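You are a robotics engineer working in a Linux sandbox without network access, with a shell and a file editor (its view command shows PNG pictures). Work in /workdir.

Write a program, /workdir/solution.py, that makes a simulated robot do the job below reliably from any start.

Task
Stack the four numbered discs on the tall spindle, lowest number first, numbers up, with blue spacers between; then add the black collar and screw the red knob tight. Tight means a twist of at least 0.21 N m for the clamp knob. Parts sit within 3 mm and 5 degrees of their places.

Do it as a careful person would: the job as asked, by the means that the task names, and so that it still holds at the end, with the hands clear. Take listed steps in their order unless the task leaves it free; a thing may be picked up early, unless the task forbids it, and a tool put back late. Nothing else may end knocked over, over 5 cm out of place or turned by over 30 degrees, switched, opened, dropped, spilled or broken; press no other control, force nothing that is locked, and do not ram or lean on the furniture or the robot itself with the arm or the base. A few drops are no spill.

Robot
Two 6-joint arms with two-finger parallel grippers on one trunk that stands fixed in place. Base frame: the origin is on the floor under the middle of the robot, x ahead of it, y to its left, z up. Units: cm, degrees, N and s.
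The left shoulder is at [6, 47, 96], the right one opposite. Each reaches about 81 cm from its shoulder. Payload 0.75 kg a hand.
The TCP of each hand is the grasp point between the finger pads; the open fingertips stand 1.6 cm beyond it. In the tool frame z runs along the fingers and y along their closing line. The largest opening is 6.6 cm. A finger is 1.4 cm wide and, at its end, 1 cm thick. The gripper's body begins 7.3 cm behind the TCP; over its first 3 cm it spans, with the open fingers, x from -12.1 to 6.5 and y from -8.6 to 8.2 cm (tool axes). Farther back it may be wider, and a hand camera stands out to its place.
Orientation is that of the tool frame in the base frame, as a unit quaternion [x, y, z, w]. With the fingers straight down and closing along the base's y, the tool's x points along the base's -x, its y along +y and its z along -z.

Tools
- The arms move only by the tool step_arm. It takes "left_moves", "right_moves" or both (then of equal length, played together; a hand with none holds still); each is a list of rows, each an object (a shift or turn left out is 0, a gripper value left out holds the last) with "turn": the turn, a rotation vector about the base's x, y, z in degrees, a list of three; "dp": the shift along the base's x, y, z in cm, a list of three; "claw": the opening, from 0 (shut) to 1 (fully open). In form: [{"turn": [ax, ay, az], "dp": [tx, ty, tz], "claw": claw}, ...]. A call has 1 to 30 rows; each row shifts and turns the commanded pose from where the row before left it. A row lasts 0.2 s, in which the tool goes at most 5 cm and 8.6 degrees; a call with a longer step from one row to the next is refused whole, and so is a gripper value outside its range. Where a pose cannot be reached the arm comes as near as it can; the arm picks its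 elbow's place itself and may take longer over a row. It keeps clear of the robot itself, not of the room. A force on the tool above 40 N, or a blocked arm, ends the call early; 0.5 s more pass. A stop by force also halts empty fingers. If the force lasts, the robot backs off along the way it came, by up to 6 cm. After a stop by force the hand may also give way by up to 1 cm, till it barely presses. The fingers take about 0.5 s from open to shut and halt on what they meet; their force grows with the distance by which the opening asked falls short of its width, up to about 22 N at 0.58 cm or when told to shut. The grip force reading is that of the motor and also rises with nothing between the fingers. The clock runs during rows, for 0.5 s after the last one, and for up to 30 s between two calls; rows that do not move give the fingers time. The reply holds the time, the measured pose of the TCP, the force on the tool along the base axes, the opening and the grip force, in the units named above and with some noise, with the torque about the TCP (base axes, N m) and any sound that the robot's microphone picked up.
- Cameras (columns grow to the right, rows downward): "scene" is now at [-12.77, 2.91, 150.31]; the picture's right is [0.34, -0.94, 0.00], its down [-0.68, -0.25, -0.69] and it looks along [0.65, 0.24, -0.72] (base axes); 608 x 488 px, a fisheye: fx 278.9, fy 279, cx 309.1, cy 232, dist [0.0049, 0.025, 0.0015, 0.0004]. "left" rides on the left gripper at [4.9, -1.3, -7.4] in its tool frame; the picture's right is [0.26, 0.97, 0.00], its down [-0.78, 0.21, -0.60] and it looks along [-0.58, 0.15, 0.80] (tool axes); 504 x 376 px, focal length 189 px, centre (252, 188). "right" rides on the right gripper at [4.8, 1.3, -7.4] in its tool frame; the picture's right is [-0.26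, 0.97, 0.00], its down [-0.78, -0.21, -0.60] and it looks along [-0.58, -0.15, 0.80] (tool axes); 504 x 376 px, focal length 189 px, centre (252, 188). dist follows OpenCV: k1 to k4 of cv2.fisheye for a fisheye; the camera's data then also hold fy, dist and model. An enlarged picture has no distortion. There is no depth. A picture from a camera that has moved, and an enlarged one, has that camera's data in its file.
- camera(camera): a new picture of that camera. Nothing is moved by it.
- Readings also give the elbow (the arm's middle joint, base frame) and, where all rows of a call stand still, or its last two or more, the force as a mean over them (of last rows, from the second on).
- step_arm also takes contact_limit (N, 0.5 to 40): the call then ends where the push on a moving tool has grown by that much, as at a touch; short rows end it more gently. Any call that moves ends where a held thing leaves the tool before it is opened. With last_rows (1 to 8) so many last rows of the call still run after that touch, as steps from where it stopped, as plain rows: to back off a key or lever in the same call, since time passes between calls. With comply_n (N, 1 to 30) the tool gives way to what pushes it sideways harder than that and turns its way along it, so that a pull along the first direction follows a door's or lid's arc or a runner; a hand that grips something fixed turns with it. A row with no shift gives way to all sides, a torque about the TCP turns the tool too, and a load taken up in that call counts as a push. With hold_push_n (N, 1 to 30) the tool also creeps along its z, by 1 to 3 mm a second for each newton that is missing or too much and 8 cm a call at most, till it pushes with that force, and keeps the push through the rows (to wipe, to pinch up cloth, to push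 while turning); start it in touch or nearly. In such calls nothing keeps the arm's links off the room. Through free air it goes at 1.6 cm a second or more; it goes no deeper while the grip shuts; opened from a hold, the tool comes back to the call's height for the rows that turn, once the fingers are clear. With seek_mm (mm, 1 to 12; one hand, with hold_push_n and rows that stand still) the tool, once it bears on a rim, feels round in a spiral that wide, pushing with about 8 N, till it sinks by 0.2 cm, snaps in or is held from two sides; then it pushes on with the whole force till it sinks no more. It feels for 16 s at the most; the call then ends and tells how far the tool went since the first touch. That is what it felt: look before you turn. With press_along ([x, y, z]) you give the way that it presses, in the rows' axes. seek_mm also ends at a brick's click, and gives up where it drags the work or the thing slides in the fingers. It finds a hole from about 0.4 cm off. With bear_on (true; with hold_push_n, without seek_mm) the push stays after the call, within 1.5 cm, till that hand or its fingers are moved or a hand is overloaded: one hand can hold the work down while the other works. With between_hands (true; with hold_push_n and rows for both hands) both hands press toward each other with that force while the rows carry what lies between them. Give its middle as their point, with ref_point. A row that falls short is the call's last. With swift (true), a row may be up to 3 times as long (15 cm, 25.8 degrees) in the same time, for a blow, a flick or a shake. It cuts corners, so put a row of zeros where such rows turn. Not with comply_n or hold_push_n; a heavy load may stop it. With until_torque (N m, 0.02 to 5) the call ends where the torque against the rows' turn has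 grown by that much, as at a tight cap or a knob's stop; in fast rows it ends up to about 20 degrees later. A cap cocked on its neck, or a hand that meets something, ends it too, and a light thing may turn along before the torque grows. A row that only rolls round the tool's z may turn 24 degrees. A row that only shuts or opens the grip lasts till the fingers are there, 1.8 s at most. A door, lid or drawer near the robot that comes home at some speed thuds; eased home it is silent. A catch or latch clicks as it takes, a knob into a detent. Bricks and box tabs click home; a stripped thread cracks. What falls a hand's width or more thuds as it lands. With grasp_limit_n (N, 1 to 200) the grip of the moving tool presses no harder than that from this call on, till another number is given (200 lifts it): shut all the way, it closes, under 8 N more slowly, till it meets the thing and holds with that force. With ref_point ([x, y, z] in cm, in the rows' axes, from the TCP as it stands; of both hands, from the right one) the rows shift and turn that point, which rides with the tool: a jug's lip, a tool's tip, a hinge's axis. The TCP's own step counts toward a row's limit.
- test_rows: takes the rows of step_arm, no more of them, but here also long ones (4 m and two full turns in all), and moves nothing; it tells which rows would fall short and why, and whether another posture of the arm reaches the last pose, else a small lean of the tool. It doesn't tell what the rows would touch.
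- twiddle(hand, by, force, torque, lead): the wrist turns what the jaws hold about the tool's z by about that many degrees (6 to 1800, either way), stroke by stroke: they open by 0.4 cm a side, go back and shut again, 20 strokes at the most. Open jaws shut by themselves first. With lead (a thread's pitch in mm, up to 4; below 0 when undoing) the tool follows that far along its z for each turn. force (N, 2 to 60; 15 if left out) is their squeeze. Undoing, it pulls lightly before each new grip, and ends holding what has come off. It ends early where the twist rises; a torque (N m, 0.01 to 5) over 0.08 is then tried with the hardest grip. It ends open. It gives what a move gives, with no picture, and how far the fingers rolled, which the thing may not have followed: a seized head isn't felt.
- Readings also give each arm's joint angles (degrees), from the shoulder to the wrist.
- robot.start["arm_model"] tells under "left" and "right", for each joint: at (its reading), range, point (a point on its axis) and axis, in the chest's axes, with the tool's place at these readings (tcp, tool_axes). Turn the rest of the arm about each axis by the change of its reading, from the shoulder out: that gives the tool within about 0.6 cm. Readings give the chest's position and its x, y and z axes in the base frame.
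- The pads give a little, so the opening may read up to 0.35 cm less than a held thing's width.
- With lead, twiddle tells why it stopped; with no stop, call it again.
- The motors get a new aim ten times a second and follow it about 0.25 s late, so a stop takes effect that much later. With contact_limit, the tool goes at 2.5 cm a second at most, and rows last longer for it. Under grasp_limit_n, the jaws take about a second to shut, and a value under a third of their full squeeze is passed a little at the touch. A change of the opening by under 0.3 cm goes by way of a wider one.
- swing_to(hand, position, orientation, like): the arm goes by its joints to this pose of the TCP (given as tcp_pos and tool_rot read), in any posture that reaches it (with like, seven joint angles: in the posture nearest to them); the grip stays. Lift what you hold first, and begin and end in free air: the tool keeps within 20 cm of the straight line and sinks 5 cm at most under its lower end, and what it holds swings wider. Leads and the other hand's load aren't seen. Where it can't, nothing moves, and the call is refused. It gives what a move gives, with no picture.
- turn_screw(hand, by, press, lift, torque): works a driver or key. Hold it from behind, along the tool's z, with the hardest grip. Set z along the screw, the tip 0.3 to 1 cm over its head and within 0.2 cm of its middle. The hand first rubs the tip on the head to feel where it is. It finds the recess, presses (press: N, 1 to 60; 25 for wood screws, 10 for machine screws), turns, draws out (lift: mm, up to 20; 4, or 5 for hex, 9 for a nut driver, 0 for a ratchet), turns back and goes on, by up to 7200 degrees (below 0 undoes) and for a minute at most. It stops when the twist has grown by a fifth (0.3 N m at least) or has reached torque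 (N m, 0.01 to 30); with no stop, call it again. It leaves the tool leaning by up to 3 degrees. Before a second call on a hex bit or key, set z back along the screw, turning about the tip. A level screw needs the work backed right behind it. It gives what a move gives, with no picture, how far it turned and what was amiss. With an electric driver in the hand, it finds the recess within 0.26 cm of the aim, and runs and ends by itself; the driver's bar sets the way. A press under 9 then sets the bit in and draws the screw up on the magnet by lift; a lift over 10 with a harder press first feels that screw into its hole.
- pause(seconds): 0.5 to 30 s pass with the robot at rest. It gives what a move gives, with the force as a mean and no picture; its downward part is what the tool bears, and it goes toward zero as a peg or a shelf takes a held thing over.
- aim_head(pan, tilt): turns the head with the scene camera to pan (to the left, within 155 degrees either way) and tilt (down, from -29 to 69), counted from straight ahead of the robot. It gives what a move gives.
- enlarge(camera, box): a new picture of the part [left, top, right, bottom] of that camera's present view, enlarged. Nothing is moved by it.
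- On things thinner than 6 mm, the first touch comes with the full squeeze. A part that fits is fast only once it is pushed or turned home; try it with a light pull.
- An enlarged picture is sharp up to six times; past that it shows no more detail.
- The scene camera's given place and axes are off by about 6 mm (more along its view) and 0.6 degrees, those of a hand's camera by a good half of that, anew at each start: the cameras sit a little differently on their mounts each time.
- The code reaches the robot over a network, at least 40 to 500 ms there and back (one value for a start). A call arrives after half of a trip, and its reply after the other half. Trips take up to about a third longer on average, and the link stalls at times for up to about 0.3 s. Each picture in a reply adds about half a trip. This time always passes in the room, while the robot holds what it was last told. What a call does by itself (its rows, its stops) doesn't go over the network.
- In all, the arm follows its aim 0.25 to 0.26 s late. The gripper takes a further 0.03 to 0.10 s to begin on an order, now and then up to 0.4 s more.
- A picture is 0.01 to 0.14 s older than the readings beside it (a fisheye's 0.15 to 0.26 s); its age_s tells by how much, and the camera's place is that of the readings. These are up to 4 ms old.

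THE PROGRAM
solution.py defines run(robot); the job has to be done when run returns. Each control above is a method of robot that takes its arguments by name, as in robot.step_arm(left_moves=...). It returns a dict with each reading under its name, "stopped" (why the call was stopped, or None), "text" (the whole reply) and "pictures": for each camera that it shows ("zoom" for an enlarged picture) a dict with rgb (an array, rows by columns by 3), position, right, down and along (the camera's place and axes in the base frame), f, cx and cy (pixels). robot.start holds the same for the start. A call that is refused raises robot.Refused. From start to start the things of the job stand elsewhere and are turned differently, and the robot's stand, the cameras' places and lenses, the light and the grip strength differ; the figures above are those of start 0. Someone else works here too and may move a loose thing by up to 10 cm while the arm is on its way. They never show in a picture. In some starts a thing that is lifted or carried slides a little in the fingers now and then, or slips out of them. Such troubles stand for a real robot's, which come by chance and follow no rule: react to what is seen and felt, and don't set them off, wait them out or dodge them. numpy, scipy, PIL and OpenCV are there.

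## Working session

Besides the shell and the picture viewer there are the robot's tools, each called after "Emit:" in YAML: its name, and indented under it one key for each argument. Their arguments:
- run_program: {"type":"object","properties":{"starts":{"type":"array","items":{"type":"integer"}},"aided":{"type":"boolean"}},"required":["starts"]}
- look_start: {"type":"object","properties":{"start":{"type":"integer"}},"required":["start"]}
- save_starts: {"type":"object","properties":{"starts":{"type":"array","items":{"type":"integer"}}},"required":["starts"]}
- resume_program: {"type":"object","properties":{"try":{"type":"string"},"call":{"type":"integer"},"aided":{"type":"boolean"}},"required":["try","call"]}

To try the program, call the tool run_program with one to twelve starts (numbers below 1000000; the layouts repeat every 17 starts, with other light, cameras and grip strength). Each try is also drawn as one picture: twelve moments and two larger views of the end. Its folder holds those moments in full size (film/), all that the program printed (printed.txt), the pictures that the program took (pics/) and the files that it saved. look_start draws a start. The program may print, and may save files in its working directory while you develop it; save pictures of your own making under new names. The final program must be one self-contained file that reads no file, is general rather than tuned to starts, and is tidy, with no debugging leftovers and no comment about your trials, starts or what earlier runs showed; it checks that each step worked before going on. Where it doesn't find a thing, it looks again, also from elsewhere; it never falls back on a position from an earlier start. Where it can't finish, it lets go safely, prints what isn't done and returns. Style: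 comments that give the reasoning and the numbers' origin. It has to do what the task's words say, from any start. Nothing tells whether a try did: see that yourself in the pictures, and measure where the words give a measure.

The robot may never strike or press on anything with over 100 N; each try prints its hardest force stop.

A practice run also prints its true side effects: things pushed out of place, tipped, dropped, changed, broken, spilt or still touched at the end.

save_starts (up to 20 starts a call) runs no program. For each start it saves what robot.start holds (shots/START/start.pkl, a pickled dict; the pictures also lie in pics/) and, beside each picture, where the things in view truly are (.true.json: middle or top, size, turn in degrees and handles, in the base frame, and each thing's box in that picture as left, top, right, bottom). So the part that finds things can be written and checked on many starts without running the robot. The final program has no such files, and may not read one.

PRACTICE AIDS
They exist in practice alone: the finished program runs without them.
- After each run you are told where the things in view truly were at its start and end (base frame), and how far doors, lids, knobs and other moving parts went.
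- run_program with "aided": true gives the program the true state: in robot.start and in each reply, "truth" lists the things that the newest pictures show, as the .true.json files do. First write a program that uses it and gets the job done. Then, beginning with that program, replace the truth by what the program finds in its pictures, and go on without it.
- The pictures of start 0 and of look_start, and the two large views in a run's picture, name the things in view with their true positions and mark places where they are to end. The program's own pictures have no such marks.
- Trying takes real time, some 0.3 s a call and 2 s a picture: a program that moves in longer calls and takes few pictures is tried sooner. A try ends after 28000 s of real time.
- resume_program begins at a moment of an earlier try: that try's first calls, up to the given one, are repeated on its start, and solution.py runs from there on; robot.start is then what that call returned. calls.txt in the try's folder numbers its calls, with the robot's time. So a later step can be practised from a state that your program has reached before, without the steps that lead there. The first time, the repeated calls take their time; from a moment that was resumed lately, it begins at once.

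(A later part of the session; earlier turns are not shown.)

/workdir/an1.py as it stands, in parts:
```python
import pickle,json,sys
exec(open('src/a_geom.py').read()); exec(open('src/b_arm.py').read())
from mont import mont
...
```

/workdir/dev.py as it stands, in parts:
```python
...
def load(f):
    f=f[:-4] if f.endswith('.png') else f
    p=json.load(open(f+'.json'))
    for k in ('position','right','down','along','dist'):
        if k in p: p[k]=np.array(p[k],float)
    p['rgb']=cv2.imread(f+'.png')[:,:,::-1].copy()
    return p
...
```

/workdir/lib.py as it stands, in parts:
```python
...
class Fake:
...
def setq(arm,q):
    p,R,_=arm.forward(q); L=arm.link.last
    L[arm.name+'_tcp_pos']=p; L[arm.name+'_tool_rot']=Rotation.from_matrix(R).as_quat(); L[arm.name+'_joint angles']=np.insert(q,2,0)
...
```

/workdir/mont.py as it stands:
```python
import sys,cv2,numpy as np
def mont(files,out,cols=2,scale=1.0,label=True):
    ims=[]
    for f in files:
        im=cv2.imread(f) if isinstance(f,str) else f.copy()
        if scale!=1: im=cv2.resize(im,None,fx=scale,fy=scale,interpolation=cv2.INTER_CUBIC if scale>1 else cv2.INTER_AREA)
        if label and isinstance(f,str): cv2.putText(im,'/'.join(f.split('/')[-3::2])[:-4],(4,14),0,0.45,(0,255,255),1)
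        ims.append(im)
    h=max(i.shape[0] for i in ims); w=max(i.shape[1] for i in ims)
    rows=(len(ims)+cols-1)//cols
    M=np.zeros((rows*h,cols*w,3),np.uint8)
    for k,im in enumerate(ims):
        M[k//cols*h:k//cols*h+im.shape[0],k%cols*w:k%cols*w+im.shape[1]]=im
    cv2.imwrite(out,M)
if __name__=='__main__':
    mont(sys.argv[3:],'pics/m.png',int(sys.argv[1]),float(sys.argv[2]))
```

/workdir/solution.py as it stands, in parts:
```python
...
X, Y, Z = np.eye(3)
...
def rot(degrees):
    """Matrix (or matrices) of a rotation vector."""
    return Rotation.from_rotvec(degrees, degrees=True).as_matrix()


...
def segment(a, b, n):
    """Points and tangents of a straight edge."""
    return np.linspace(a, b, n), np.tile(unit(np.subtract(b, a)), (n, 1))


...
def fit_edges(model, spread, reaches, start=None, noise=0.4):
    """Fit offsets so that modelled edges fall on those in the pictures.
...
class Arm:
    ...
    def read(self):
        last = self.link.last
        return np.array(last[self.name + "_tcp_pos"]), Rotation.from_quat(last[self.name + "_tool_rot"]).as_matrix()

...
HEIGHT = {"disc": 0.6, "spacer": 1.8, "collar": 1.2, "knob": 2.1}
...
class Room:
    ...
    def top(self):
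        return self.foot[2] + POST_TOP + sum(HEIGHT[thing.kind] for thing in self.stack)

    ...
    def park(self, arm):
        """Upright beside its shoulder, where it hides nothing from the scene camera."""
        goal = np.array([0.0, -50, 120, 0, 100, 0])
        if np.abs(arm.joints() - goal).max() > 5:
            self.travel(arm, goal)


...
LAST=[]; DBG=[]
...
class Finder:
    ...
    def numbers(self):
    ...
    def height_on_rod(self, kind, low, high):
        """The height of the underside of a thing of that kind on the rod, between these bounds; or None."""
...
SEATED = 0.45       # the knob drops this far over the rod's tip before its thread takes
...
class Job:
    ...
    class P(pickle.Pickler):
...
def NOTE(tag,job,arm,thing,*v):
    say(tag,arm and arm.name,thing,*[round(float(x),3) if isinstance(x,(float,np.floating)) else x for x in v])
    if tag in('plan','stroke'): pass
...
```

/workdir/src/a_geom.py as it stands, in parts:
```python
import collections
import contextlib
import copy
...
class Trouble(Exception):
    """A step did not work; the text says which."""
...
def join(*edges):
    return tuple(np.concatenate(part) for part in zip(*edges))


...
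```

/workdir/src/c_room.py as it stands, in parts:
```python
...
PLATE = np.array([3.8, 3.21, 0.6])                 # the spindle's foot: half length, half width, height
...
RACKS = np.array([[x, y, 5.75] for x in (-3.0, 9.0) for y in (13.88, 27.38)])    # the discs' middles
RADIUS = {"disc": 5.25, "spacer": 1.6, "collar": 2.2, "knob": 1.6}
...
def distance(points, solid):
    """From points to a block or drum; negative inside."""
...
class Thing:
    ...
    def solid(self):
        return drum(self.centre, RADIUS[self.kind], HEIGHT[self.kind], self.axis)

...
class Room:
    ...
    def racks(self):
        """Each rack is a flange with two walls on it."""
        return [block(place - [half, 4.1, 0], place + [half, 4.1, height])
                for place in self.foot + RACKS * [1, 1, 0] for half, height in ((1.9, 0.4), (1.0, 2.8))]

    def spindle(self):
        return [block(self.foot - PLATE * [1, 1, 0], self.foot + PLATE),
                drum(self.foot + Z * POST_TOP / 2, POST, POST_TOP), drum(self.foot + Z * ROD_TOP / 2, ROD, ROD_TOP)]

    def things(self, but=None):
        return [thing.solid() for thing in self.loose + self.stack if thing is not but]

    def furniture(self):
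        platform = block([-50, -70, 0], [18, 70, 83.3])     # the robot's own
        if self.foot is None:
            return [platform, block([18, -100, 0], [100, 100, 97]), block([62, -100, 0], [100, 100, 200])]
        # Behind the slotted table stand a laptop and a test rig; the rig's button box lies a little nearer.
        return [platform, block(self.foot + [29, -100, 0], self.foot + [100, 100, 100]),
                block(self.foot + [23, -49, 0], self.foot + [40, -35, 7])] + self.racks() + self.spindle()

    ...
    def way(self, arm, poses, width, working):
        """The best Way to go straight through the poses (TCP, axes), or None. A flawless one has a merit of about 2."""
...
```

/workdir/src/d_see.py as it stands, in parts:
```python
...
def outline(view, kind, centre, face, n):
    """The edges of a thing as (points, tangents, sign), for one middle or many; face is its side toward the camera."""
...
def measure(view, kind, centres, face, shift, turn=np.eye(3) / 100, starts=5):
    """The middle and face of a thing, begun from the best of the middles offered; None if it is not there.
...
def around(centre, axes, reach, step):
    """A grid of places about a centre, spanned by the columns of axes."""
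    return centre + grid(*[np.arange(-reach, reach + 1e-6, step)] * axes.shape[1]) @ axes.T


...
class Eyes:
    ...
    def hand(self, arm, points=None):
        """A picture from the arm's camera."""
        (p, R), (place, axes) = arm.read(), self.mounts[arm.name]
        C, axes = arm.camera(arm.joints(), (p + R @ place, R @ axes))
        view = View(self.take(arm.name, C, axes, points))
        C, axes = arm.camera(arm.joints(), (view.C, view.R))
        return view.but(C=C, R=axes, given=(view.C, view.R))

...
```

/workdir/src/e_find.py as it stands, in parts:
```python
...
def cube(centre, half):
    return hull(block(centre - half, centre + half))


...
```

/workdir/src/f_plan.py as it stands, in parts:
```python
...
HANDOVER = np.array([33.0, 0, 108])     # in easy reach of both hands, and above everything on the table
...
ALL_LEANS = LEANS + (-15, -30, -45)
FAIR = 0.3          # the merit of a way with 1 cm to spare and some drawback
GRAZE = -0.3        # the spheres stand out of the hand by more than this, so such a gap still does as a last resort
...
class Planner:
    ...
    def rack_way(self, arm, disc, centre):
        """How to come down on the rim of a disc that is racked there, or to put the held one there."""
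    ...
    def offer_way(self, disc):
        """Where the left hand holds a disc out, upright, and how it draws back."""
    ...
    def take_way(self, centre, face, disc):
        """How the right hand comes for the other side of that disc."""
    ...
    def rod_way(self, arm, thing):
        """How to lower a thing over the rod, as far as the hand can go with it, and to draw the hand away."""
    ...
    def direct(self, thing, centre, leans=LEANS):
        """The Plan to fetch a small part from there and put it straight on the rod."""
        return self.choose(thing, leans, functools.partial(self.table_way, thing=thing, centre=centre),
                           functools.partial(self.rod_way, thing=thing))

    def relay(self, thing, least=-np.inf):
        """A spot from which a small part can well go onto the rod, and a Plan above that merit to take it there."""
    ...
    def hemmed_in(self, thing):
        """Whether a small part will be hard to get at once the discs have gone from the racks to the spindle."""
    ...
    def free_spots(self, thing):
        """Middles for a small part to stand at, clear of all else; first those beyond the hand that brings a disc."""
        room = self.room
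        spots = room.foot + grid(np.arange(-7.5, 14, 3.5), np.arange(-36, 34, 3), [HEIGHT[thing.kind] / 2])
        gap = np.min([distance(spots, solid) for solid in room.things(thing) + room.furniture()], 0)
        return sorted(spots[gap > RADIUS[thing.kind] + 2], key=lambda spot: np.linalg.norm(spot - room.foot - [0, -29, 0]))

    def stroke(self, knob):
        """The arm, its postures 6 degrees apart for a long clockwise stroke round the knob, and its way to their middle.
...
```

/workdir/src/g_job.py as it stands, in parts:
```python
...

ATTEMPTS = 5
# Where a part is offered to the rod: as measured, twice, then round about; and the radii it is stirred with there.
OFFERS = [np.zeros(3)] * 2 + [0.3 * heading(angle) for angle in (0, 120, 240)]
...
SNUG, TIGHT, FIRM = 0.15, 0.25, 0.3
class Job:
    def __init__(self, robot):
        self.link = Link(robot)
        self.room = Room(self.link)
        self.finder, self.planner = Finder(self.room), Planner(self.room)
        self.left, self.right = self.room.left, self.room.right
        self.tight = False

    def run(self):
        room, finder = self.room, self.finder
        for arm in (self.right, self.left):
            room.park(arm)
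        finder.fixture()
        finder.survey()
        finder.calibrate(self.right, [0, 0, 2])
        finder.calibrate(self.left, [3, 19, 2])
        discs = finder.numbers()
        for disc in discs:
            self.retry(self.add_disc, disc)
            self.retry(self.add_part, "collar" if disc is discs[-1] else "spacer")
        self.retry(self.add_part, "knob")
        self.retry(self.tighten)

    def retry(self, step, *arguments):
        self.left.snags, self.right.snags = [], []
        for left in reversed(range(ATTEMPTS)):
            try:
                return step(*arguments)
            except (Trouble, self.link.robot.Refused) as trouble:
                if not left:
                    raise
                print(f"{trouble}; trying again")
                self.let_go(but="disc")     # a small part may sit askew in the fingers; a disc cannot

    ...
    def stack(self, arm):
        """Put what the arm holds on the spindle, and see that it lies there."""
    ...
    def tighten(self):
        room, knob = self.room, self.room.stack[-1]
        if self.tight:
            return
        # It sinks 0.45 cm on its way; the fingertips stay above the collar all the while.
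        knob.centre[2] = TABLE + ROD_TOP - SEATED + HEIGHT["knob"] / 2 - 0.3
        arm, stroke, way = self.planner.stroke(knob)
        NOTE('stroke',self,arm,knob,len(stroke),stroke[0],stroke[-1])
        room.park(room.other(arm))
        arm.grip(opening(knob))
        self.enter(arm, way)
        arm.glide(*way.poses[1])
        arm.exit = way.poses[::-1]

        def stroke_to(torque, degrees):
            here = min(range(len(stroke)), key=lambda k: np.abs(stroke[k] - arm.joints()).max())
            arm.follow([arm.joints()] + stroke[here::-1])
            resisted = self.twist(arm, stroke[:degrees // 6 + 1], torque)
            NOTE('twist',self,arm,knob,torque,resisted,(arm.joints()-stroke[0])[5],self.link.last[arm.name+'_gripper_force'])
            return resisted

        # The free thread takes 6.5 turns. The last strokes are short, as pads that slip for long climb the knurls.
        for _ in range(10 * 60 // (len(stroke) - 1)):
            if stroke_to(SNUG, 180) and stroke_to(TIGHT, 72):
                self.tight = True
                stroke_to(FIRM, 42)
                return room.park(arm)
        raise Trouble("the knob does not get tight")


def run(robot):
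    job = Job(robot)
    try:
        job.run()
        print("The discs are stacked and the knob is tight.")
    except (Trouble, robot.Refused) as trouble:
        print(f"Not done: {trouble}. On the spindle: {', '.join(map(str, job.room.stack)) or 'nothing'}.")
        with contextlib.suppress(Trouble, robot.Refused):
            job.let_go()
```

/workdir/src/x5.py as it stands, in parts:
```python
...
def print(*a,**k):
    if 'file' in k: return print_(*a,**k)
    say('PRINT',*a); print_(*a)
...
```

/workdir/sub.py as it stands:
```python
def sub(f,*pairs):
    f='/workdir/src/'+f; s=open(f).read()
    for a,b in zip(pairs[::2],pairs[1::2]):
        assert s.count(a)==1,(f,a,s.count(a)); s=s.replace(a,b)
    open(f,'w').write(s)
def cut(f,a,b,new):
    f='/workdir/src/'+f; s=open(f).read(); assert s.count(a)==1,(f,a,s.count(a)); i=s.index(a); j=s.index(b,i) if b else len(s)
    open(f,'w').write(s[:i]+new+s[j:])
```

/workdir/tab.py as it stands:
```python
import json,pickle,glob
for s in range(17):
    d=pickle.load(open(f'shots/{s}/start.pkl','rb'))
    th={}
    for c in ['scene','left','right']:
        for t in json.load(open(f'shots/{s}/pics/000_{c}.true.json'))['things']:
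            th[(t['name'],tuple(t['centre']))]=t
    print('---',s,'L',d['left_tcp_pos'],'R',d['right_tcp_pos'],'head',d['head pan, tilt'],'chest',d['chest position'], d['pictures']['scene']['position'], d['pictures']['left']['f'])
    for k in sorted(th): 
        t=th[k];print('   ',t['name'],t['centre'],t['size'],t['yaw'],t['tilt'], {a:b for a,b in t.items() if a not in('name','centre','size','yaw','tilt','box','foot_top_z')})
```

```bash
cd /workdir && python3 tab.py 2>&1 | cut -c1-220; cat t2.py; cat lib.py
```

```text
--- 0 L [27.39, 22.56, 116.22] R [28.12, -7.35, 110.82] head [20.1, 46.2] chest [0.0, 0.0, 96.0] [-12.77   2.91 150.31] 189.3
    clamp knob [50.2, -23.0, 81.0] [3.2, 3.2, 2.1] 146.0 0 {}
    numbered disc [39.8, 13.3, 85.8] [10.5, 10.5, 0.6] -90.0 90 {}
    numbered disc [39.8, 26.8, 85.8] [10.5, 10.5, 0.6] -90.0 90 {}
    numbered disc [51.8, 13.3, 85.8] [10.5, 10.5, 0.6] -90.0 90 {}
    numbered disc [51.8, 26.8, 85.8] [10.5, 10.5, 0.6] -90.0 90 {}
    spacer [40.4, -24.7, 80.9] [3.2, 3.2, 1.8] 47.0 0 {}
    spacer [49.9, -6.2, 80.9] [3.2, 3.2, 1.8] -114.0 0 {}
    spacer [50.5, -12.6, 80.9] [3.2, 3.2, 1.8] 120.0 0 {}
--- 1 L [39.68, 46.95, 113.85] R [29.96, -18.85, 114.42] head [-37.6, 44.3] chest [0.02, -0.02, 96.0] [-13.88  -5.25 150.6 ] 189.3
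    clamp collar [42.7, -41.7, 80.6] [4.4, 4.4, 1.2] -171.0 0 {}
    clamp knob [39.4, -33.3, 81.0] [3.2, 3.2, 2.1] -138.0 0 {}
    numbered disc [29.8, -6.7, 85.8] [10.5, 10.5, 0.6] -90.0 90 {}
    numbered disc [29.8, 6.8, 85.8] [10.5, 10.5, 0.6] -90.0 90 {}
    numbered disc [41.8, -6.7, 85.8] [10.5, 10.5, 0.6] -90.0 90 {}
    numbered disc [41.8, 6.8, 85.8] [10.5, 10.5, 0.6] -90.0 90 {}
    spacer [28.5, -41.9, 80.9] [3.2, 3.2, 1.8] -90.0 0 {}
    spacer [28.5, -35.7, 80.9] [3.2, 3.2, 1.8] -90.0 0 {}
    spacer [32.7, -30.6, 80.9] [3.2, 3.2, 1.8] 106.0 0 {}
--- 2 L [27.08, 10.48, 110.92] R [26.47, -11.82, 110.96] head [-1.9, 63.5] chest [0.01, 0.02, 96.0] [-14.19  -0.22 148.03] 189.3
    clamp collar [36.7, 3.2, 80.6] [4.4, 4.4, 1.2] 45.0 0 {}
    clamp knob [34.0, -34.4, 81.0] [3.2, 3.2, 2.1] 152.0 0 {}
    numbered disc [29.8, 3.3, 85.8] [10.5, 10.5, 0.6] -90.0 90 {}
    numbered disc [29.8, 16.8, 85.8] [10.5, 10.5, 0.6] -90.0 90 {}
    numbered disc [41.8, 3.3, 85.8] [10.5, 10.5, 0.6] -90.0 90 {}
    numbered disc [41.8, 16.8, 85.8] [10.5, 10.5, 0.6] -90.0 90 {}
    spacer [28.5, -31.9, 80.9] [3.2, 3.2, 1.8] -90.0 0 {}
    spacer [28.5, -25.7, 80.9] [3.2, 3.2, 1.8] -90.0 0 {}
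    spacer [28.7, -17.3, 80.9] [3.2, 3.2, 1.8] 99.0 0 {}
--- 3 L [26.32, 12.17, 110.92] R [25.89, -12.95, 114.77] head [2.6, 54.0] chest [0.0, 0.0, 96.0] [-13.05   0.35 149.22] 189.3
    clamp collar [53.4, -29.3, 80.6] [4.4, 4.4, 1.2] 59.0 0 {}
    clamp knob [37.7, -12.7, 81.0] [3.2, 3.2, 2.1] 172.0 0 {}
    numbered disc [39.8, -1.7, 85.8] [10.5, 10.5, 0.6] -90.0 90 {}
    numbered disc [39.8, 11.8, 85.8] [10.5, 10.5, 0.6] -90.0 90 {}
    numbered disc [51.8, -1.7, 85.8] [10.5, 10.5, 0.6] -90.0 90 {}
    numbered disc [51.8, 11.8, 85.8] [10.5, 10.5, 0.6] -90.0 90 {}
    spacer [37.3, -45.3, 80.9] [3.2, 3.2, 1.8] -31.0 0 {}
    spacer [37.4, -34.6, 80.9] [3.2, 3.2, 1.8] -178.0 0 {}
    spacer [38.5, -24.5, 80.9] [3.2, 3.2, 1.8] -90.0 0 {}
--- 4 L [28.01, 7.55, 110.81] R [32.65, -26.14, 111.06] head [-1.4, 42.8] chest [-0.01, -0.01, 95.98] [-11.96  -0.21 150.82] 189.3
    clamp collar [49.6, -18.0, 80.6] [4.4, 4.4, 1.2] 120.0 0 {}
    clamp knob [45.3, -33.1, 81.0] [3.2, 3.2, 2.1] 26.0 0 {}
    numbered disc [39.8, -6.7, 85.8] [10.5, 10.5, 0.6] -90.0 90 {}
    numbered disc [39.8, 6.8, 85.8] [10.5, 10.5, 0.6] -90.0 90 {}
    numbered disc [51.8, -6.7, 85.8] [10.5, 10.5, 0.6] -90.0 90 {}
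    numbered disc [51.8, 6.8, 85.8] [10.5, 10.5, 0.6] -90.0 90 {}
    spacer [38.5, -41.9, 80.9] [3.2, 3.2, 1.8] -90.0 0 {}
    spacer [38.5, -35.7, 80.9] [3.2, 3.2, 1.8] -90.0 0 {}
    spacer [38.6, -31.0, 80.9] [3.2, 3.2, 1.8] -90.0 0 {}
--- 5 L [26.92, 10.85, 110.91] R [29.49, -19.67, 114.17] head [17.3, 43.0] chest [0.02, 0.0, 96.02] [-12.38   2.6  150.79] 189.3
    clamp collar [60.4, -25.2, 80.6] [4.4, 4.4, 1.2] -88.0 0 {}
    clamp knob [58.7, -33.4, 81.0] [3.2, 3.2, 2.1] 175.0 0 {}
    numbered disc [44.8, -1.7, 85.8] [10.5, 10.5, 0.6] -90.0 90 {}
    numbered disc [44.8, 11.8, 85.8] [10.5, 10.5, 0.6] -90.0 90 {}
    numbered disc [56.8, -1.7, 85.8] [10.5, 10.5, 0.6] -90.0 90 {}
    numbered disc [56.8, 11.8, 85.8] [10.5, 10.5, 0.6] -90.0 90 {}
    spacer [43.5, -36.9, 80.9] [3.2, 3.2, 1.8] -90.0 0 {}
    spacer [43.5, -30.7, 80.9] [3.2, 3.2, 1.8] -90.0 0 {}
    spacer [43.5, -24.5, 80.9] [3.2, 3.2, 1.8] -90.0 0 {}
--- 6 L [27.29, 10.01, 110.86] R [26.94, -10.88, 110.9] head [-23.2, 51.0] chest [0.01, -0.0, 95.99] [-13.36  -3.15 149.63] 189.3
    clamp collar [45.0, 0.0, 80.6] [4.4, 4.4, 1.2] 57.0 0 {}
    clamp knob [56.1, -37.6, 81.0] [3.2, 3.2, 2.1] -119.0 0 {}
    numbered disc [39.8, 3.3, 85.8] [10.5, 10.5, 0.6] -90.0 90 {}
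    numbered disc [39.8, 16.8, 85.8] [10.5, 10.5, 0.6] -90.0 90 {}
    numbered disc [51.8, 3.3, 85.8] [10.5, 10.5, 0.6] -90.0 90 {}
    numbered disc [51.8, 16.8, 85.8] [10.5, 10.5, 0.6] -90.0 90 {}
    spacer [37.4, -38.3, 80.9] [3.2, 3.2, 1.8] -126.0 0 {}
    spacer [38.5, -25.7, 80.9] [3.2, 3.2, 1.8] -90.0 0 {}
    spacer [38.5, -19.5, 80.9] [3.2, 3.2, 1.8] -90.0 0 {}
--- 7 L [27.21, 10.21, 110.94] R [25.81, -13.23, 110.92] head [7.2, 61.4] chest [-0.0, 0.0, 95.99] [-13.97   0.85 148.28] 189.3
    clamp collar [34.2, 5.1, 80.6] [4.4, 4.4, 1.2] 22.0 0 {}
    clamp knob [40.4, -19.1, 81.0] [3.2, 3.2, 2.1] -17.0 0 {}
    numbered disc [29.8, -1.7, 85.8] [10.5, 10.5, 0.6] -90.0 90 {}
    numbered disc [29.8, 11.8, 85.8] [10.5, 10.5, 0.6] -90.0 90 {}
    numbered disc [41.8, -1.7, 85.8] [10.5, 10.5, 0.6] -90.0 90 {}
    numbered disc [41.8, 11.8, 85.8] [10.5, 10.5, 0.6] -90.0 90 {}
    spacer [26.9, -29.2, 80.9] [3.2, 3.2, 1.8] -95.0 0 {}
    spacer [27.1, -38.5, 80.9] [3.2, 3.2, 1.8] -12.0 0 {}
    spacer [28.5, -24.5, 80.9] [3.2, 3.2, 1.8] -90.0 0 {}
--- 8 L [27.53, 9.18, 113.04] R [26.49, -11.72, 110.94] head [-17.2, 66.6] chest [-0.0, 0.0, 96.0] [-14.88  -1.81 147.69] 189.3
    clamp collar [57.6, -7.4, 80.6] [4.4, 4.4, 1.2] 163.0 0 {}
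    clamp knob [56.5, -17.7, 81.0] [3.2, 3.2, 2.1] 176.0 0 {}
    numbered disc [34.8, -1.7, 85.8] [10.5, 10.5, 0.6] -90.0 90 {}
    numbered disc [34.8, 11.8, 85.8] [10.5, 10.5, 0.6] -90.0 90 {}
    numbered disc [46.8, -1.7, 85.8] [10.5, 10.5, 0.6] -90.0 90 {}
    numbered disc [46.8, 11.8, 85.8] [10.5, 10.5, 0.6] -90.0 90 {}
    spacer [33.5, -24.5, 80.9] [3.2, 3.2, 1.8] -90.0 0 {}
    spacer [33.6, -32.7, 80.9] [3.2, 3.2, 1.8] -90.0 0 {}
    spacer [45.6, -47.2, 80.9] [3.2, 3.2, 1.8] -132.0 0 {}
--- 9 L [27.5, 9.31, 110.91] R [27.22, -10.04, 110.86] head [0.9, 62.7] chest [-0.03, 0.01, 95.99] [-1.4080e+01  1.1000e-01  1.4814e+02] 189.3
    clamp collar [51.0, -19.6, 80.6] [4.4, 4.4, 1.2] 173.0 0 {}
    clamp knob [48.3, -11.7, 81.0] [3.2, 3.2, 2.1] 18.0 0 {}
    numbered disc [34.8, -1.7, 85.8] [10.5, 10.5, 0.6] -90.0 90 {}
    numbered disc [34.8, 11.8, 85.8] [10.5, 10.5, 0.6] -90.0 90 {}
    numbered disc [46.8, -1.7, 85.8] [10.5, 10.5, 0.6] -90.0 90 {}
    numbered disc [46.8, 11.8, 85.8] [10.5, 10.5, 0.6] -90.0 90 {}
    spacer [33.6, -43.3, 80.9] [3.2, 3.2, 1.8] -118.0 0 {}
    spacer [35.3, -25.9, 80.9] [3.2, 3.2, 1.8] -115.0 0 {}
    spacer [35.8, -31.7, 80.9] [3.2, 3.2, 1.8] -98.0 0 {}
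--- 10 L [33.19, 29.56, 111.03] R [28.84, -3.27, 110.64] head [11.2, 48.2] chest [-0.01, -0.02, 95.99] [-12.61   1.6  150.02] 189.3
    clamp collar [43.3, -14.5, 80.6] [4.4, 4.4, 1.2] 94.0 0 {}
    clamp knob [41.0, 5.1, 81.0] [3.2, 3.2, 2.1] -23.0 0 {}
    numbered disc [34.8, 8.3, 85.8] [10.5, 10.5, 0.6] -90.0 90 {}
    numbered disc [34.8, 21.8, 85.8] [10.5, 10.5, 0.6] -90.0 90 {}
    numbered disc [46.8, 8.3, 85.8] [10.5, 10.5, 0.6] -90.0 90 {}
    numbered disc [46.8, 21.8, 85.8] [10.5, 10.5, 0.6] -90.0 90 {}
    spacer [33.5, -14.5, 80.9] [3.2, 3.2, 1.8] -90.0 0 {}
    spacer [36.0, -22.5, 80.9] [3.2, 3.2, 1.8] 60.0 0 {}
    spacer [44.7, -35.4, 80.9] [3.2, 3.2, 1.8] 133.0 0 {}
--- 11 L [28.41, 5.89, 110.84] R [33.16, -25.55, 111.0] head [-27.5, 51.4] chest [-0.0, 0.01, 96.0] [-13.66  -3.66 149.57] 189.3
    clamp collar [41.6, -41.4, 80.6] [4.4, 4.4, 1.2] 54.0 0 {}
    clamp knob [25.0, -20.8, 81.0] [3.2, 3.2, 2.1] 73.0 0 {}
    numbered disc [29.8, -6.7, 85.8] [10.5, 10.5, 0.6] -90.0 90 {}
    numbered disc [29.8, 6.8, 85.8] [10.5, 10.5, 0.6] -90.0 90 {}
    numbered disc [41.8, -6.7, 85.8] [10.5, 10.5, 0.6] -90.0 90 {}
    numbered disc [41.8, 6.8, 85.8] [10.5, 10.5, 0.6] -90.0 90 {}
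    spacer [27.1, -46.8, 80.9] [3.2, 3.2, 1.8] -175.0 0 {}
    spacer [28.5, -35.7, 80.9] [3.2, 3.2, 1.8] -90.0 0 {}
    spacer [28.5, -29.5, 80.9] [3.2, 3.2, 1.8] -90.0 0 {}
--- 12 L [28.72, 4.36, 110.82] R [33.28, -25.37, 111.04] head [-13.8, 53.5] chest [0.0, 0.0, 96.0] [-13.21  -1.83 149.28] 189.3
    clamp collar [44.9, -36.5, 80.6] [4.4, 4.4, 1.2] -24.0 0 {}
    clamp knob [36.5, -46.0, 81.0] [3.2, 3.2, 2.1] -125.0 0 {}
    numbered disc [29.8, -6.7, 85.8] [10.5, 10.5, 0.6] -90.0 90 {}
    numbered disc [29.8, 6.8, 85.8] [10.5, 10.5, 0.6] -90.0 90 {}
    numbered disc [41.8, -6.7, 85.8] [10.5, 10.5, 0.6] -90.0 90 {}
    numbered disc [41.8, 6.8, 85.8] [10.5, 10.5, 0.6] -90.0 90 {}
    spacer [26.7, -43.5, 80.9] [3.2, 3.2, 1.8] -91.0 0 {}
    spacer [28.5, -35.7, 80.9] [3.2, 3.2, 1.8] -90.0 0 {}
    spacer [28.5, -29.5, 80.9] [3.2, 3.2, 1.8] -90.0 0 {}
--- 13 L [26.07, 12.76, 110.9] R [25.97, -12.88, 110.97] head [7.0, 44.6] chest [-0.01, -0.01, 96.0] [-12.19   1.05 150.55] 189.3
    clamp collar [53.7, -19.1, 80.6] [4.4, 4.4, 1.2] -74.0 0 {}
    clamp knob [52.6, -35.6, 81.0] [3.2, 3.2, 2.1] -35.0 0 {}
    numbered disc [44.8, 3.3, 85.8] [10.5, 10.5, 0.6] -90.0 90 {}
    numbered disc [44.8, 16.8, 85.8] [10.5, 10.5, 0.6] -90.0 90 {}
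    numbered disc [56.8, 3.3, 85.8] [10.5, 10.5, 0.6] -90.0 90 {}
    numbered disc [56.8, 16.8, 85.8] [10.5, 10.5, 0.6] -90.0 90 {}
    spacer [43.5, -25.7, 80.9] [3.2, 3.2, 1.8] -90.0 0 {}
    spacer [43.5, -19.5, 80.9] [3.2, 3.2, 1.8] -90.0 0 {}
    spacer [45.4, -33.8, 80.9] [3.2, 3.2, 1.8] 146.0 0 {}
--- 14 L [30.54, 18.09, 110.94] R [28.22, -6.7, 110.89] head [19.2, 51.7] chest [0.0, -0.0, 95.98] [-13.24   2.6  149.52] 189.3
    clamp collar [36.1, -30.7, 80.6] [4.4, 4.4, 1.2] 117.0 0 {}
    clamp knob [40.7, -6.8, 81.0] [3.2, 3.2, 2.1] 32.0 0 {}
    numbered disc [29.8, 8.3, 85.8] [10.5, 10.5, 0.6] -90.0 90 {}
    numbered disc [29.8, 21.8, 85.8] [10.5, 10.5, 0.6] -90.0 90 {}
    numbered disc [41.8, 8.3, 85.8] [10.5, 10.5, 0.6] -90.0 90 {}
    numbered disc [41.8, 21.8, 85.8] [10.5, 10.5, 0.6] -90.0 90 {}
    spacer [28.4, -34.1, 80.9] [3.2, 3.2, 1.8] 133.0 0 {}
    spacer [28.5, -20.7, 80.9] [3.2, 3.2, 1.8] -90.0 0 {}
    spacer [28.7, -15.6, 80.9] [3.2, 3.2, 1.8] -92.0 0 {}
--- 15 L [26.23, 12.46, 110.91] R [27.04, -10.53, 110.92] head [-20.1, 40.9] chest [-0.01, -0.0, 95.99] [-12.36  -3.05 151.11] 189.3
    clamp collar [57.4, -9.3, 80.6] [4.4, 4.4, 1.2] -77.0 0 {}
    clamp knob [43.0, 1.0, 81.0] [3.2, 3.2, 2.1] 62.0 0 {}
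    numbered disc [34.8, 3.3, 85.8] [10.5, 10.5, 0.6] -90.0 90 {}
    numbered disc [34.8, 16.8, 85.8] [10.5, 10.5, 0.6] -90.0 90 {}
    numbered disc [46.8, 3.3, 85.8] [10.5, 10.5, 0.6] -90.0 90 {}
    numbered disc [46.8, 16.8, 85.8] [10.5, 10.5, 0.6] -90.0 90 {}
    spacer [31.4, -41.4, 80.9] [3.2, 3.2, 1.8] -88.0 0 {}
    spacer [33.5, -25.7, 80.9] [3.2, 3.2, 1.8] -90.0 0 {}
    spacer [33.5, -19.5, 80.9] [3.2, 3.2, 1.8] -90.0 0 {}
--- 16 L [28.0, 7.54, 110.83] R [30.35, -18.29, 110.93] head [-11.3, 35.2] chest [-0.0, 0.0, 96.0] [-11.61  -1.82 152.01] 189.3
    clamp collar [40.3, 1.3, 80.6] [4.4, 4.4, 1.2] 135.0 0 {}
    clamp knob [43.6, -39.4, 81.0] [3.2, 3.2, 2.1] 86.0 0 {}
    numbered disc [34.8, -1.7, 85.8] [10.5, 10.5, 0.6] -90.0 90 {}
    numbered disc [34.8, 11.8, 85.8] [10.5, 10.5, 0.6] -90.0 90 {}
    numbered disc [46.8, -1.7, 85.8] [10.5, 10.5, 0.6] -90.0 90 {}
    numbered disc [46.8, 11.8, 85.8] [10.5, 10.5, 0.6] -90.0 90 {}
    spacer [33.3, -35.0, 80.9] [3.2, 3.2, 1.8] 96.0 0 {}
    spacer [33.5, -24.5, 80.9] [3.2, 3.2, 1.8] -90.0 0 {}
    spacer [34.6, -46.8, 80.9] [3.2, 3.2, 1.8] 105.0 0 {}
exec(open('lib.py').read())
def NOTE(*a): pass
def pl(p): return p and f'{p.arm.name[0]}{p.lean} m{p.merit:.1f} g{p.way.gap:.1f}'
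for n in (map(int,sys.argv[1:]) if sys.argv[1:] else range(17)):
    job=Job(Fake(pickle.load(open(f'/workdir/shots/{n}/start.pkl','rb')))); room=job.room; P=job.planner; S,T=truth(n); room.foot=S; t0=time.time()
    for a in(room.left,room.right): setq(a,np.array([0.0,-50,120,0,100,0]))
    discs=[Thing('disc',S+RACKS[i],0) for i in(2,1,0,3)]
    room.loose=discs+[Thing(k,c) for k,c in T if k!='disc']; out=[]
    def shift(th,least=-np.inf):
        r=P.relay(th,least); out.append(f'SHIFT {th} {(th.centre-S)[:2].round()}->'+(f'{(r[0]-S)[:2].round()} {pl(r[1])}' if r else 'NONE'))
        if r: th.centre=r[0]
        return r
    def add(th):
        room.loose.remove(th); th.centre=np.r_[S[:2],room.top()+HEIGHT[th.kind]/2]; th.axis=2; room.stack.append(th)
    def part(kind):
        th=min([t for t in room.loose if t.kind==kind],key=lambda t:np.linalg.norm(t.centre-S)); p=P.direct(th,th.centre)
        if (not p or p.merit<FAIR): r=shift(th,p.merit+.3 if p else -np.inf); p=P.direct(th,th.centre,ALL_LEANS) if r or not p else p
        if p: suppose(th,p.lean); r=P.rod_way(p.arm,th)
        out.append(f'{kind[:2]} '+(f'{pl(p)} e{r.q[2]:.0f}' if p else 'NONE!!')); add(th)
    for d in discs:
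        for th in [t for t in room.loose if t.kind!='disc']:
            if P.hemmed_in(th): shift(th)
        w=P.rack_way(room.right,d,d.centre); o=None if w and w.gap>2 else P.rack_way(room.left,d,d.centre)
        arm,w=(room.left,o) if o and (not w or o.gap>w.gap+.7) else (room.right,w)
        p,R=w.poses[1]; d.place,d.up=(d.centre-p)@R,-X@R; s=f'D{arm.name[0]} {w.gap:.1f} e{w.q[2]:.0f}'
        if arm is room.left:
            of=P.offer_way(d); setq(arm,of.q); tk=P.take_way(HANDOVER,-X,d); p,R=tk.poses[1]; d.place,d.up=(HANDOVER-p)@R,-X@R; setq(arm,np.array([0.0,-50,120,0,100,0]))
        r=P.rod_way(room.right,d); s+=f' r{r.gap:.1f}@{np.degrees(np.arctan2(*r.poses[0][1][1::-1,2])):.0f}'; out.append(s); add(d)
        part('collar' if d is discs[-1] else 'spacer')
    part('knob'); k=room.stack[-1]; k.centre[2]=95.7; arm,st,w=P.stroke(k); out.append(f'stroke {arm.name[0]} {6*len(st)-6} lean{np.degrees(np.arccos(-w.poses[0][1][2,2])):.0f} e{min(q[2] for q in st):.0f}')
    print(n,'|'.join(out),'%.0fs'%(time.time()-t0),flush=True)
import glob,pickle,json,sys,time
for f in sorted(glob.glob('/workdir/src/[a-h]_*.py')): exec(compile(open(f).read(),f,'exec'))
from mont import mont
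np.set_printoptions(precision=2,suppress=True,linewidth=190)
class Fake:
    class Refused(Exception): pass
    def __init__(s,start): s.start=start
def fake(n): return Link(Fake(pickle.load(open(f'/workdir/shots/{n%17}/start.pkl','rb'))))
def truth(n):
    th={}
    for c in ['scene','left','right']:
        for t in json.load(open(f'/workdir/shots/{n%17}/pics/000_{c}.true.json'))['things']: th[(t['name'].split()[-1],tuple(t['centre']))]=1
    if n%17==0: th[('collar',(58.5,14.5,80.6))]=1
    D=np.array([c for k,c in th if k=='disc'])
    return np.array([D[:,0].min()+3.0,D[:,1].min()-13.87,80]),[(k,np.array(c)) for k,c in th]
def setq(arm,q):
    p,R,_=arm.forward(q); L=arm.link.last
    L[arm.name+'_tcp_pos']=p; L[arm.name+'_tool_rot']=Rotation.from_matrix(R).as_quat(); L[arm.name+'_joint angles']=np.insert(q,2,0)
def dots(im,view,P,col=(0,0,255),k=1):
    for t in (view.project(np.asarray(P).reshape(-1,3))+.5)*k:
        if abs(t).max()<1e4: cv2.circle(im,(int(t[0]),int(t[1])),0,col)
def bgr(view,k=1):
    im=np.ascontiguousarray(view.rgb[:,:,::-1].astype(np.uint8))
    return cv2.resize(im,None,fx=k,fy=k,interpolation=cv2.INTER_CUBIC) if k!=1 else im
def q_from_picture(a,pic,near):
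    st=a.link.robot.start; first=View(st['pictures'][a.name]); p0,R0=a.read(st); v=View(pic)
    R=v.R@first.R.T@R0; p=v.C-R@R0.T@(first.C-p0)
    return min(a.inverse(p,R),key=lambda q:np.abs(q-near).sum())
def survey_data(n):
    import re
    S,L=pickle.load(open(f'/workdir/runs/008_start{n}/log.pkl','rb'))
    Q=[np.array(re.search(r'\[(.*?)\]',l).group(1).split(),float) for l in open(f'/workdir/runs/008_start{n}/log.txt') if '[' in l]
    return S+[-.2,-.02,0],L,Q
def unslim(d):
    if d is None: return None
    v=View(dict(rgb=d['rgb'],position=d['C'],right=d['R'][:,0],down=d['R'][:,1],along=d['R'][:,2],f=d['f'],cx=d['centre'][0]+.5,cy=d['centre'][1]+.5))
    if 'given' in d: v.given=d['given']
    return v
def meas(d):
    out=[]
    for call,jpg,v,kind,centres,face,shift,turn,r,t in pickle.load(open(d+'/meas.pkl','rb')):
        view=unslim(dict(v,rgb=cv2.imdecode(jpg,1))); out.append(dict(call=call,view=view,kind=kind,centres=centres.astype(float),face=face,shift=shift,turn=turn,r=r,t=t,run=d))
    return out
def crop(m,r=None,size=240,half=4):
    v=m['view']; c=m['centres'].mean(0); im=bgr(v)
    if r: 
        for P,_,_ in outline(v,m['kind'],r[0],r[1],90): dots(im,v,P,(0,255,0))
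    h=int(v.scale(c)*half); im=cv2.resize(cv2.getRectSubPix(im,(2*h,2*h),tuple(v.project(c))),(size,size),interpolation=cv2.INTER_AREA)
    return cv2.putText(im,f"{m['run'].split('start')[1]}/{m['call']} {'ok' if r else 'NO'}",(3,12),0,.45,(0,255,255))
def pic(path):
    d=json.load(open(path[:-4]+'.json')); d['rgb']=cv2.imread(path)[:,:,::-1]; return d
def picmap(d):
    nums=[int(l.split()[0]) for l in open(d+'/calls.txt') if l.split()[-1] in('camera','enlarge')]
    return dict(zip(nums,sorted(glob.glob(d+'/pics/*.png'))[3:]))
```

```bash
cd /workdir && for k in knob collar spacer disc; do grep -h "seated None $k" runs/02[4-9]_*/log.txt runs/031_*/log.txt | awk '{print $NF}' | grep -v None | python3 -c "
import sys,numpy as np
a=np.array([float(x) for x in sys.stdin]); print('$k',len(a),np.percentile(a,[0,5,25,50,75,95,100]).round(2))"; done; ls runs/031_start110/ ; du -sh runs
```

```text
knob 56 [-0.02 -0.01  0.01  0.02  0.06  0.09  0.12]
collar 57 [-0.14 -0.12 -0.07 -0.06 -0.02  0.01  0.03]
spacer 178 [-0.15 -0.11 -0.08 -0.05 -0.02  0.02  0.05]
disc 242 [-0.57  0.    0.04  0.06  0.09  0.12  0.19]
calls.txt
ck_123_add_discdisc22.pkl
ck_173_add_partspacer.pkl
ck_209_add_discdisc23.pkl
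ck_246_add_partspacer.pkl
ck_282_add_discdisc24.pkl
ck_319_add_partcollar.pkl
ck_373_add_partknob.pkl
ck_414_tighten.pkl
ck_49_add_discdisc21.pkl
ck_87_add_partspacer.pkl
film.png
log.txt
meas.pkl
printed.txt
solution.py
754M	runs
```

```bash
cd /workdir && cat > e.py <<'EOF'
from sub import *
sub('a_geom.py','''import collections
''','''"""Stack the numbered discs, with spacers between, on the spindle; add the collar and screw the knob tight.

The bores are only 0.3 mm wider than the rod, while cameras and arms are some degrees off what they read. So the
fixture is found first, and all three cameras and both arms are calibrated against it. Every part is then picked by
sight, measured again in the fingers, felt onto the rod and checked on the stack before the next one is fetched.

Units are cm and degrees, in the robot's base frame unless it says otherwise.
"""
import collections
''')
sub('g_job.py',
'''ATTEMPTS = 5
''','''ORDER = ["disc", "spacer"] * 3 + ["disc", "collar", "knob"]
ATTEMPTS = 5
''',
'''        self.tight = False

''','''        self.tight = False
        self.failures = Trouble, robot.Refused, ValueError      # the last from a fit to a picture that shows nothing

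''',
'''        discs = finder.numbers()
        for disc in discs:
            self.retry(self.add_disc, disc)
            self.retry(self.add_part, "collar" if disc is discs[-1] else "spacer")
        self.retry(self.add_part, "knob")
        self.retry(self.tighten)
''','''        discs = finder.numbers()
        for kind in ORDER:
            if kind == "disc":
                self.retry(self.add_disc, discs.pop(0))
            else:
                self.retry(self.add_part, kind)
        self.retry(self.tighten)

    def undone(self):
        steps = [f"put a {kind} on" for kind in ORDER[len(self.room.stack):]]
        return steps + ["screw the knob tight"] * (not self.tight)
''',
'''            except (Trouble, self.link.robot.Refused) as trouble:
                if not left:
''','''            except self.failures as trouble:
                if not spare:
''',
'''        for left in reversed(range(ATTEMPTS)):''','''        for spare in reversed(range(ATTEMPTS)):''',
'''        room, knob = self.room, self.room.stack[-1]
        if self.tight:
            return
''','''        if not self.tight:
            self.screw_down()
        # A hand that snags would also have felt a torque; so the knob must be seen to have come down on the collar.
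        collar = self.room.top() - HEIGHT["knob"]
        height = self.finder.height_on_rod("knob", collar - 0.6, collar + 0.6)
        self.tight = height is not None and height - collar < 0.6 * SEATED
        NOTE('down',self,None,None,height and height-collar)
        if not self.tight:
            raise Trouble("the knob is not down on the collar")

    def screw_down(self):
        room, knob = self.room, self.room.stack[-1]
''',
'''                stroke_to(FIRM, 42)
                return room.park(arm)
''','''                stroke_to(FIRM, 42)
                return
''',
'''    except (Trouble, robot.Refused) as trouble:
        print(f"Not done: {trouble}. On the spindle: {', '.join(map(str, job.room.stack)) or 'nothing'}.")
        with contextlib.suppress(Trouble, robot.Refused):
''','''    except job.failures as trouble:
        print(f"Stopping, as {trouble}. Not done: {', '.join(job.undone()) or 'draw the hands clear'}.")
        with contextlib.suppress(*job.failures):
''')
EOF
python3 e.py && cat > final.sh <<'EOF'
#!/bin/bash
# final.sh: solution.py = src/[a-h]_*.py without the dev lines
cd /workdir; cat src/[a-h]_*.py | grep -vE '^\s*(NOTE\(|LAST|DBG)' > solution.py; python3 -m py_compile solution.py && wc -l solution.py; grep -nE 'NOTE|LAST|DBG|truth' solution.py; awk 'length>120{print FILENAME": "FNR": "length}' solution.py
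EOF
chmod +x final.sh; ./final.sh; python3 -m pyflakes solution.py 2>&1 | head
```

```text
1669 solution.py
solution.py: 424: 121
solution.py: 600: 122
solution.py: 730: 126
solution.py: 737: 123
solution.py: 814: 125
solution.py: 1086: 124
solution.py: 1090: 122
solution.py: 1260: 122
solution.py: 1267: 123
solution.py: 1270: 121
solution.py: 1591: 121
python3.13: No module named pyflakes
```

```bash
cd /workdir && for n in 424 600 730 737 814 1086 1090 1260 1267 1270 1591; do sed -n "${n}p" solution.py; done
```

```text
        """Repeat a move until the readings are there; a single one scatters by a millimetre, at full stretch by five."""
        solids = self.furniture() + [thing.solid() for thing in self.loose + self.stack if thing not in under + [working]]
    plate = join(*[segment(foot + PLATE * [a + 0.75 * b, b - 0.75 * a, 1], foot + PLATE * [a - 0.75 * b, b + 0.75 * a, 1], 14)
            nearer = [s for s in room.things(disc) if np.linalg.norm(s[0] - view.C) < np.linalg.norm(disc.centre - view.C)]
        fit = fit_edges(lambda by: [(view, *curve) for curve in outline(view, kind, start + by[3:], rot(by[:3]) @ face, 60)],
        if thing.kind == "disc":    # its own camera sees it edge-on; it stays in the pads' plane, but can swing far in that
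            seen = measure(self.eyes.hand(arm, cube(centre, 2.5)), thing.kind, around(centre, R[:, ::2], 1.5, 0.06), face,
        return [rack for rack in self.room.foot + RACKS if all(distance(rack, solid) > 0 for solid in self.room.things())]
        return sorted(spots[gap > RADIUS[thing.kind] + 2], key=lambda spot: np.linalg.norm(spot - room.foot - [0, -29, 0]))
        """The arm, its postures 6 degrees apart for a long clockwise stroke round the knob, and its way to their middle.
        # The fingertips reach 2.6 cm over its rim. With half of that gone it had better be gripped anew, above its rack.
```

```bash
cd /workdir && cat > e.py <<'EOF'
from sub import *
sub('b_arm.py','"""Repeat a move until the readings are there; a single one scatters by a millimetre, at full stretch by five."""','"""Repeat a move until the readings are there; one alone scatters by a millimetre, at full stretch by five."""')
sub('c_room.py','''        solids = self.furniture() + [thing.solid() for thing in self.loose + self.stack if thing not in under + [working]]
''','''        beside = [thing for thing in self.loose + self.stack if thing not in under + [working]]
        solids = self.furniture() + [thing.solid() for thing in beside]
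''')
sub('d_see.py','''    plate = join(*[segment(foot + PLATE * [a + 0.75 * b, b - 0.75 * a, 1], foot + PLATE * [a - 0.75 * b, b + 0.75 * a, 1], 14)
''','''    plate = join(*[segment(*[foot + PLATE * [a + s * b, b - s * a, 1] for s in (0.75, -0.75)], 14)
''',
'''            nearer = [s for s in room.things(disc) if np.linalg.norm(s[0] - view.C) < np.linalg.norm(disc.centre - view.C)]
''','''            away = np.linalg.norm(disc.centre - view.C)
            nearer = [solid for solid in room.things(disc) if np.linalg.norm(solid[0] - view.C) < away]
''',
'''        fit = fit_edges(lambda by: [(view, *curve) for curve in outline(view, kind, start + by[3:], rot(by[:3]) @ face, 60)],
                        block_diag(turn, shift), np.maximum(pixels * np.array([0.2, 0.1, 0.06]), [3, 2.5, 2]),
                        noise=max(0.4, pixels / 80))
''','''
        def model(by):
            return [(view, *curve) for curve in outline(view, kind, start + by[3:], rot(by[:3]) @ face, 60)]

        reaches = np.maximum(pixels * np.array([0.2, 0.1, 0.06]), [3, 2.5, 2])
        fit = fit_edges(model, block_diag(turn, shift), reaches, noise=max(0.4, pixels / 80))
''')
sub('e_find.py','''        if thing.kind == "disc":    # its own camera sees it edge-on; it stays in the pads' plane, but can swing far in that
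''','''        if thing.kind == "disc":
            # The hand's own camera sees it edge-on. It stays in the pads' plane, but can swing far in that.
''',
'''            seen = measure(self.eyes.hand(arm, cube(centre, 2.5)), thing.kind, around(centre, R[:, ::2], 1.5, 0.06), face,
                           R * [0.5, 0.1, 0.5], R * [0.1, 1, 0.1])
''','''            seen = measure(self.eyes.hand(arm, cube(centre, 2.5)), thing.kind, around(centre, R[:, ::2], 1.5, 0.06),
                           face, R * [0.5, 0.1, 0.5], R * [0.1, 1, 0.1])
''')
sub('f_plan.py','''        return [rack for rack in self.room.foot + RACKS if all(distance(rack, solid) > 0 for solid in self.room.things())]
''','''        room = self.room
        return [rack for rack in room.foot + RACKS if all(distance(rack, solid) > 0 for solid in room.things())]
''',
'''        return sorted(spots[gap > RADIUS[thing.kind] + 2], key=lambda spot: np.linalg.norm(spot - room.foot - [0, -29, 0]))
''','''        return sorted(spots[gap > RADIUS[thing.kind] + 2], key=lambda spot: np.linalg.norm(spot - room.foot + 29 * Y))
''',
'"""The arm, its postures 6 degrees apart for a long clockwise stroke round the knob, and its way to their middle.','"""The arm, its postures 6 degrees apart for a long clockwise stroke round the knob, and its way there.')
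sub('g_job.py',"# The fingertips reach 2.6 cm over its rim. With half of that gone it had better be gripped anew, above its rack.","# The fingertips reach 2.6 cm over its rim. With half of that gone it had better be racked and gripped anew.")
EOF
python3 e.py && ./final.sh && cp solution.py final_v1.py
cat > t3.py <<'EOF'
# planner on made-up layouts: python3 t3.py seed0 seed1
exec(open('lib.py').read())
def NOTE(*a): pass
def pl(p): return p and f'{p.arm.name[0]}{p.lean} m{p.merit:.1f} g{p.way.gap:.1f}'
def layout(seed):
    g=np.random.default_rng(seed); S=np.array([g.choice([32.8,37.8,42.8,47.8]),g.choice([-.55,-5.55,-10.55,-15.55,-20.55]),80])
    job=Job(Fake(pickle.load(open(f'/workdir/shots/0/start.pkl','rb')))); room=job.room; room.foot=S
    room.loose=[Thing('disc',S+RACKS[i],0) for i in(2,1,0,3)]
    for k in('spacer','spacer','spacer','collar','knob'):
        while 1:
            c=S+([g.uniform(-7,8),g.uniform(-33,-7),HEIGHT[k]/2] if k=='spacer' else [g.uniform(-8,20),g.uniform(-32,22),HEIGHT[k]/2])
            if c[1]<-48 or min(np.linalg.norm(c-a.shoulder) for a in(room.left,room.right))>69: continue
            if min(distance(c,s) for s in room.things()+room.racks()+room.spindle())>RADIUS[k]+1: break
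        room.loose.append(Thing(k,c))
    return job
def plan(job):
    room=job.room; P=job.planner; S=room.foot; discs=room.loose[:4]; out=[]
    for a in(room.left,room.right): setq(a,np.array([0.0,-50,120,0,100,0]))
    def shift(th,least=-np.inf):
        r=P.relay(th,least); out.append(f'SHIFT {th} {(th.centre-S)[:2].round()}->'+(f'{(r[0]-S)[:2].round()} {pl(r[1])}' if r else 'none'))
        if r: th.centre=r[0]
        return r
    def add(th):
        room.loose.remove(th); th.centre=np.r_[S[:2],room.top()+HEIGHT[th.kind]/2]; th.axis=2; room.stack.append(th)
    def part(kind):
        for th in sorted([t for t in room.loose if t.kind==kind],key=lambda t:np.linalg.norm(t.centre-S)):
            p=P.direct(th,th.centre)
            if (not p or p.merit<FAIR): r=shift(th,p.merit+.3 if p else -np.inf); p=P.direct(th,th.centre,ALL_LEANS) if r or not p else p
            if p: break
        out.append(f'{kind[:2]} '+(f'{pl(p)}' if p else f'NONE!! {(th.centre-S)[:2].round()}')); add(th)
    for d in discs:
        for th in [t for t in room.loose if t.kind!='disc']:
            if P.hemmed_in(th): shift(th)
        w=P.rack_way(room.right,d,d.centre); o=None if w and w.gap>2 else P.rack_way(room.left,d,d.centre)
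        arm,w=(room.left,o) if o and (not w or o.gap>w.gap+.7) else (room.right,w)
        if not w: out.append('D NONE!!'); add(d); part('collar' if d is discs[-1] else 'spacer'); continue
        p,R=w.poses[1]; d.place,d.up=(d.centre-p)@R,-X@R; s=f'D{arm.name[0]} {w.gap:.1f}'+'!!'*int(w.gap<GRAZE)
        if arm is room.left:
            of=P.offer_way(d); setq(arm,of.q); tk=P.take_way(HANDOVER,-X,d); p,R=tk.poses[1]; d.place,d.up=(HANDOVER-p)@R,-X@R; setq(arm,np.array([0.0,-50,120,0,100,0]))
        r=P.rod_way(room.right,d); s+=(f' r{r.gap:.1f}'+'!!'*int(r.gap<GRAZE)) if r else ' r NONE!!'; out.append(s); add(d)
        part('collar' if d is discs[-1] else 'spacer')
    part('knob'); k=room.stack[-1]; k.centre[2]=95.7
    try: arm,st,w=P.stroke(k); out.append(f'stroke {arm.name[0]} {6*len(st)-6} lean{np.degrees(np.arccos(-w.poses[0][1][2,2])):.0f}')
    except Trouble: out.append('stroke NONE!!')
    return out
if __name__=='__main__':
  for n in range(int(sys.argv[1]),int(sys.argv[2])):
    t0=time.time(); job=layout(n); print(n,job.room.foot[:2],'|'.join(plan(job)),'%.0fs'%(time.time()-t0),flush=True)
EOF
OMP_NUM_THREADS=1 OPENBLAS_NUM_THREADS=1 nohup nice python3 t3.py 0 60 > t3.out 2>&1 &
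```

```text
1676 solution.py
```

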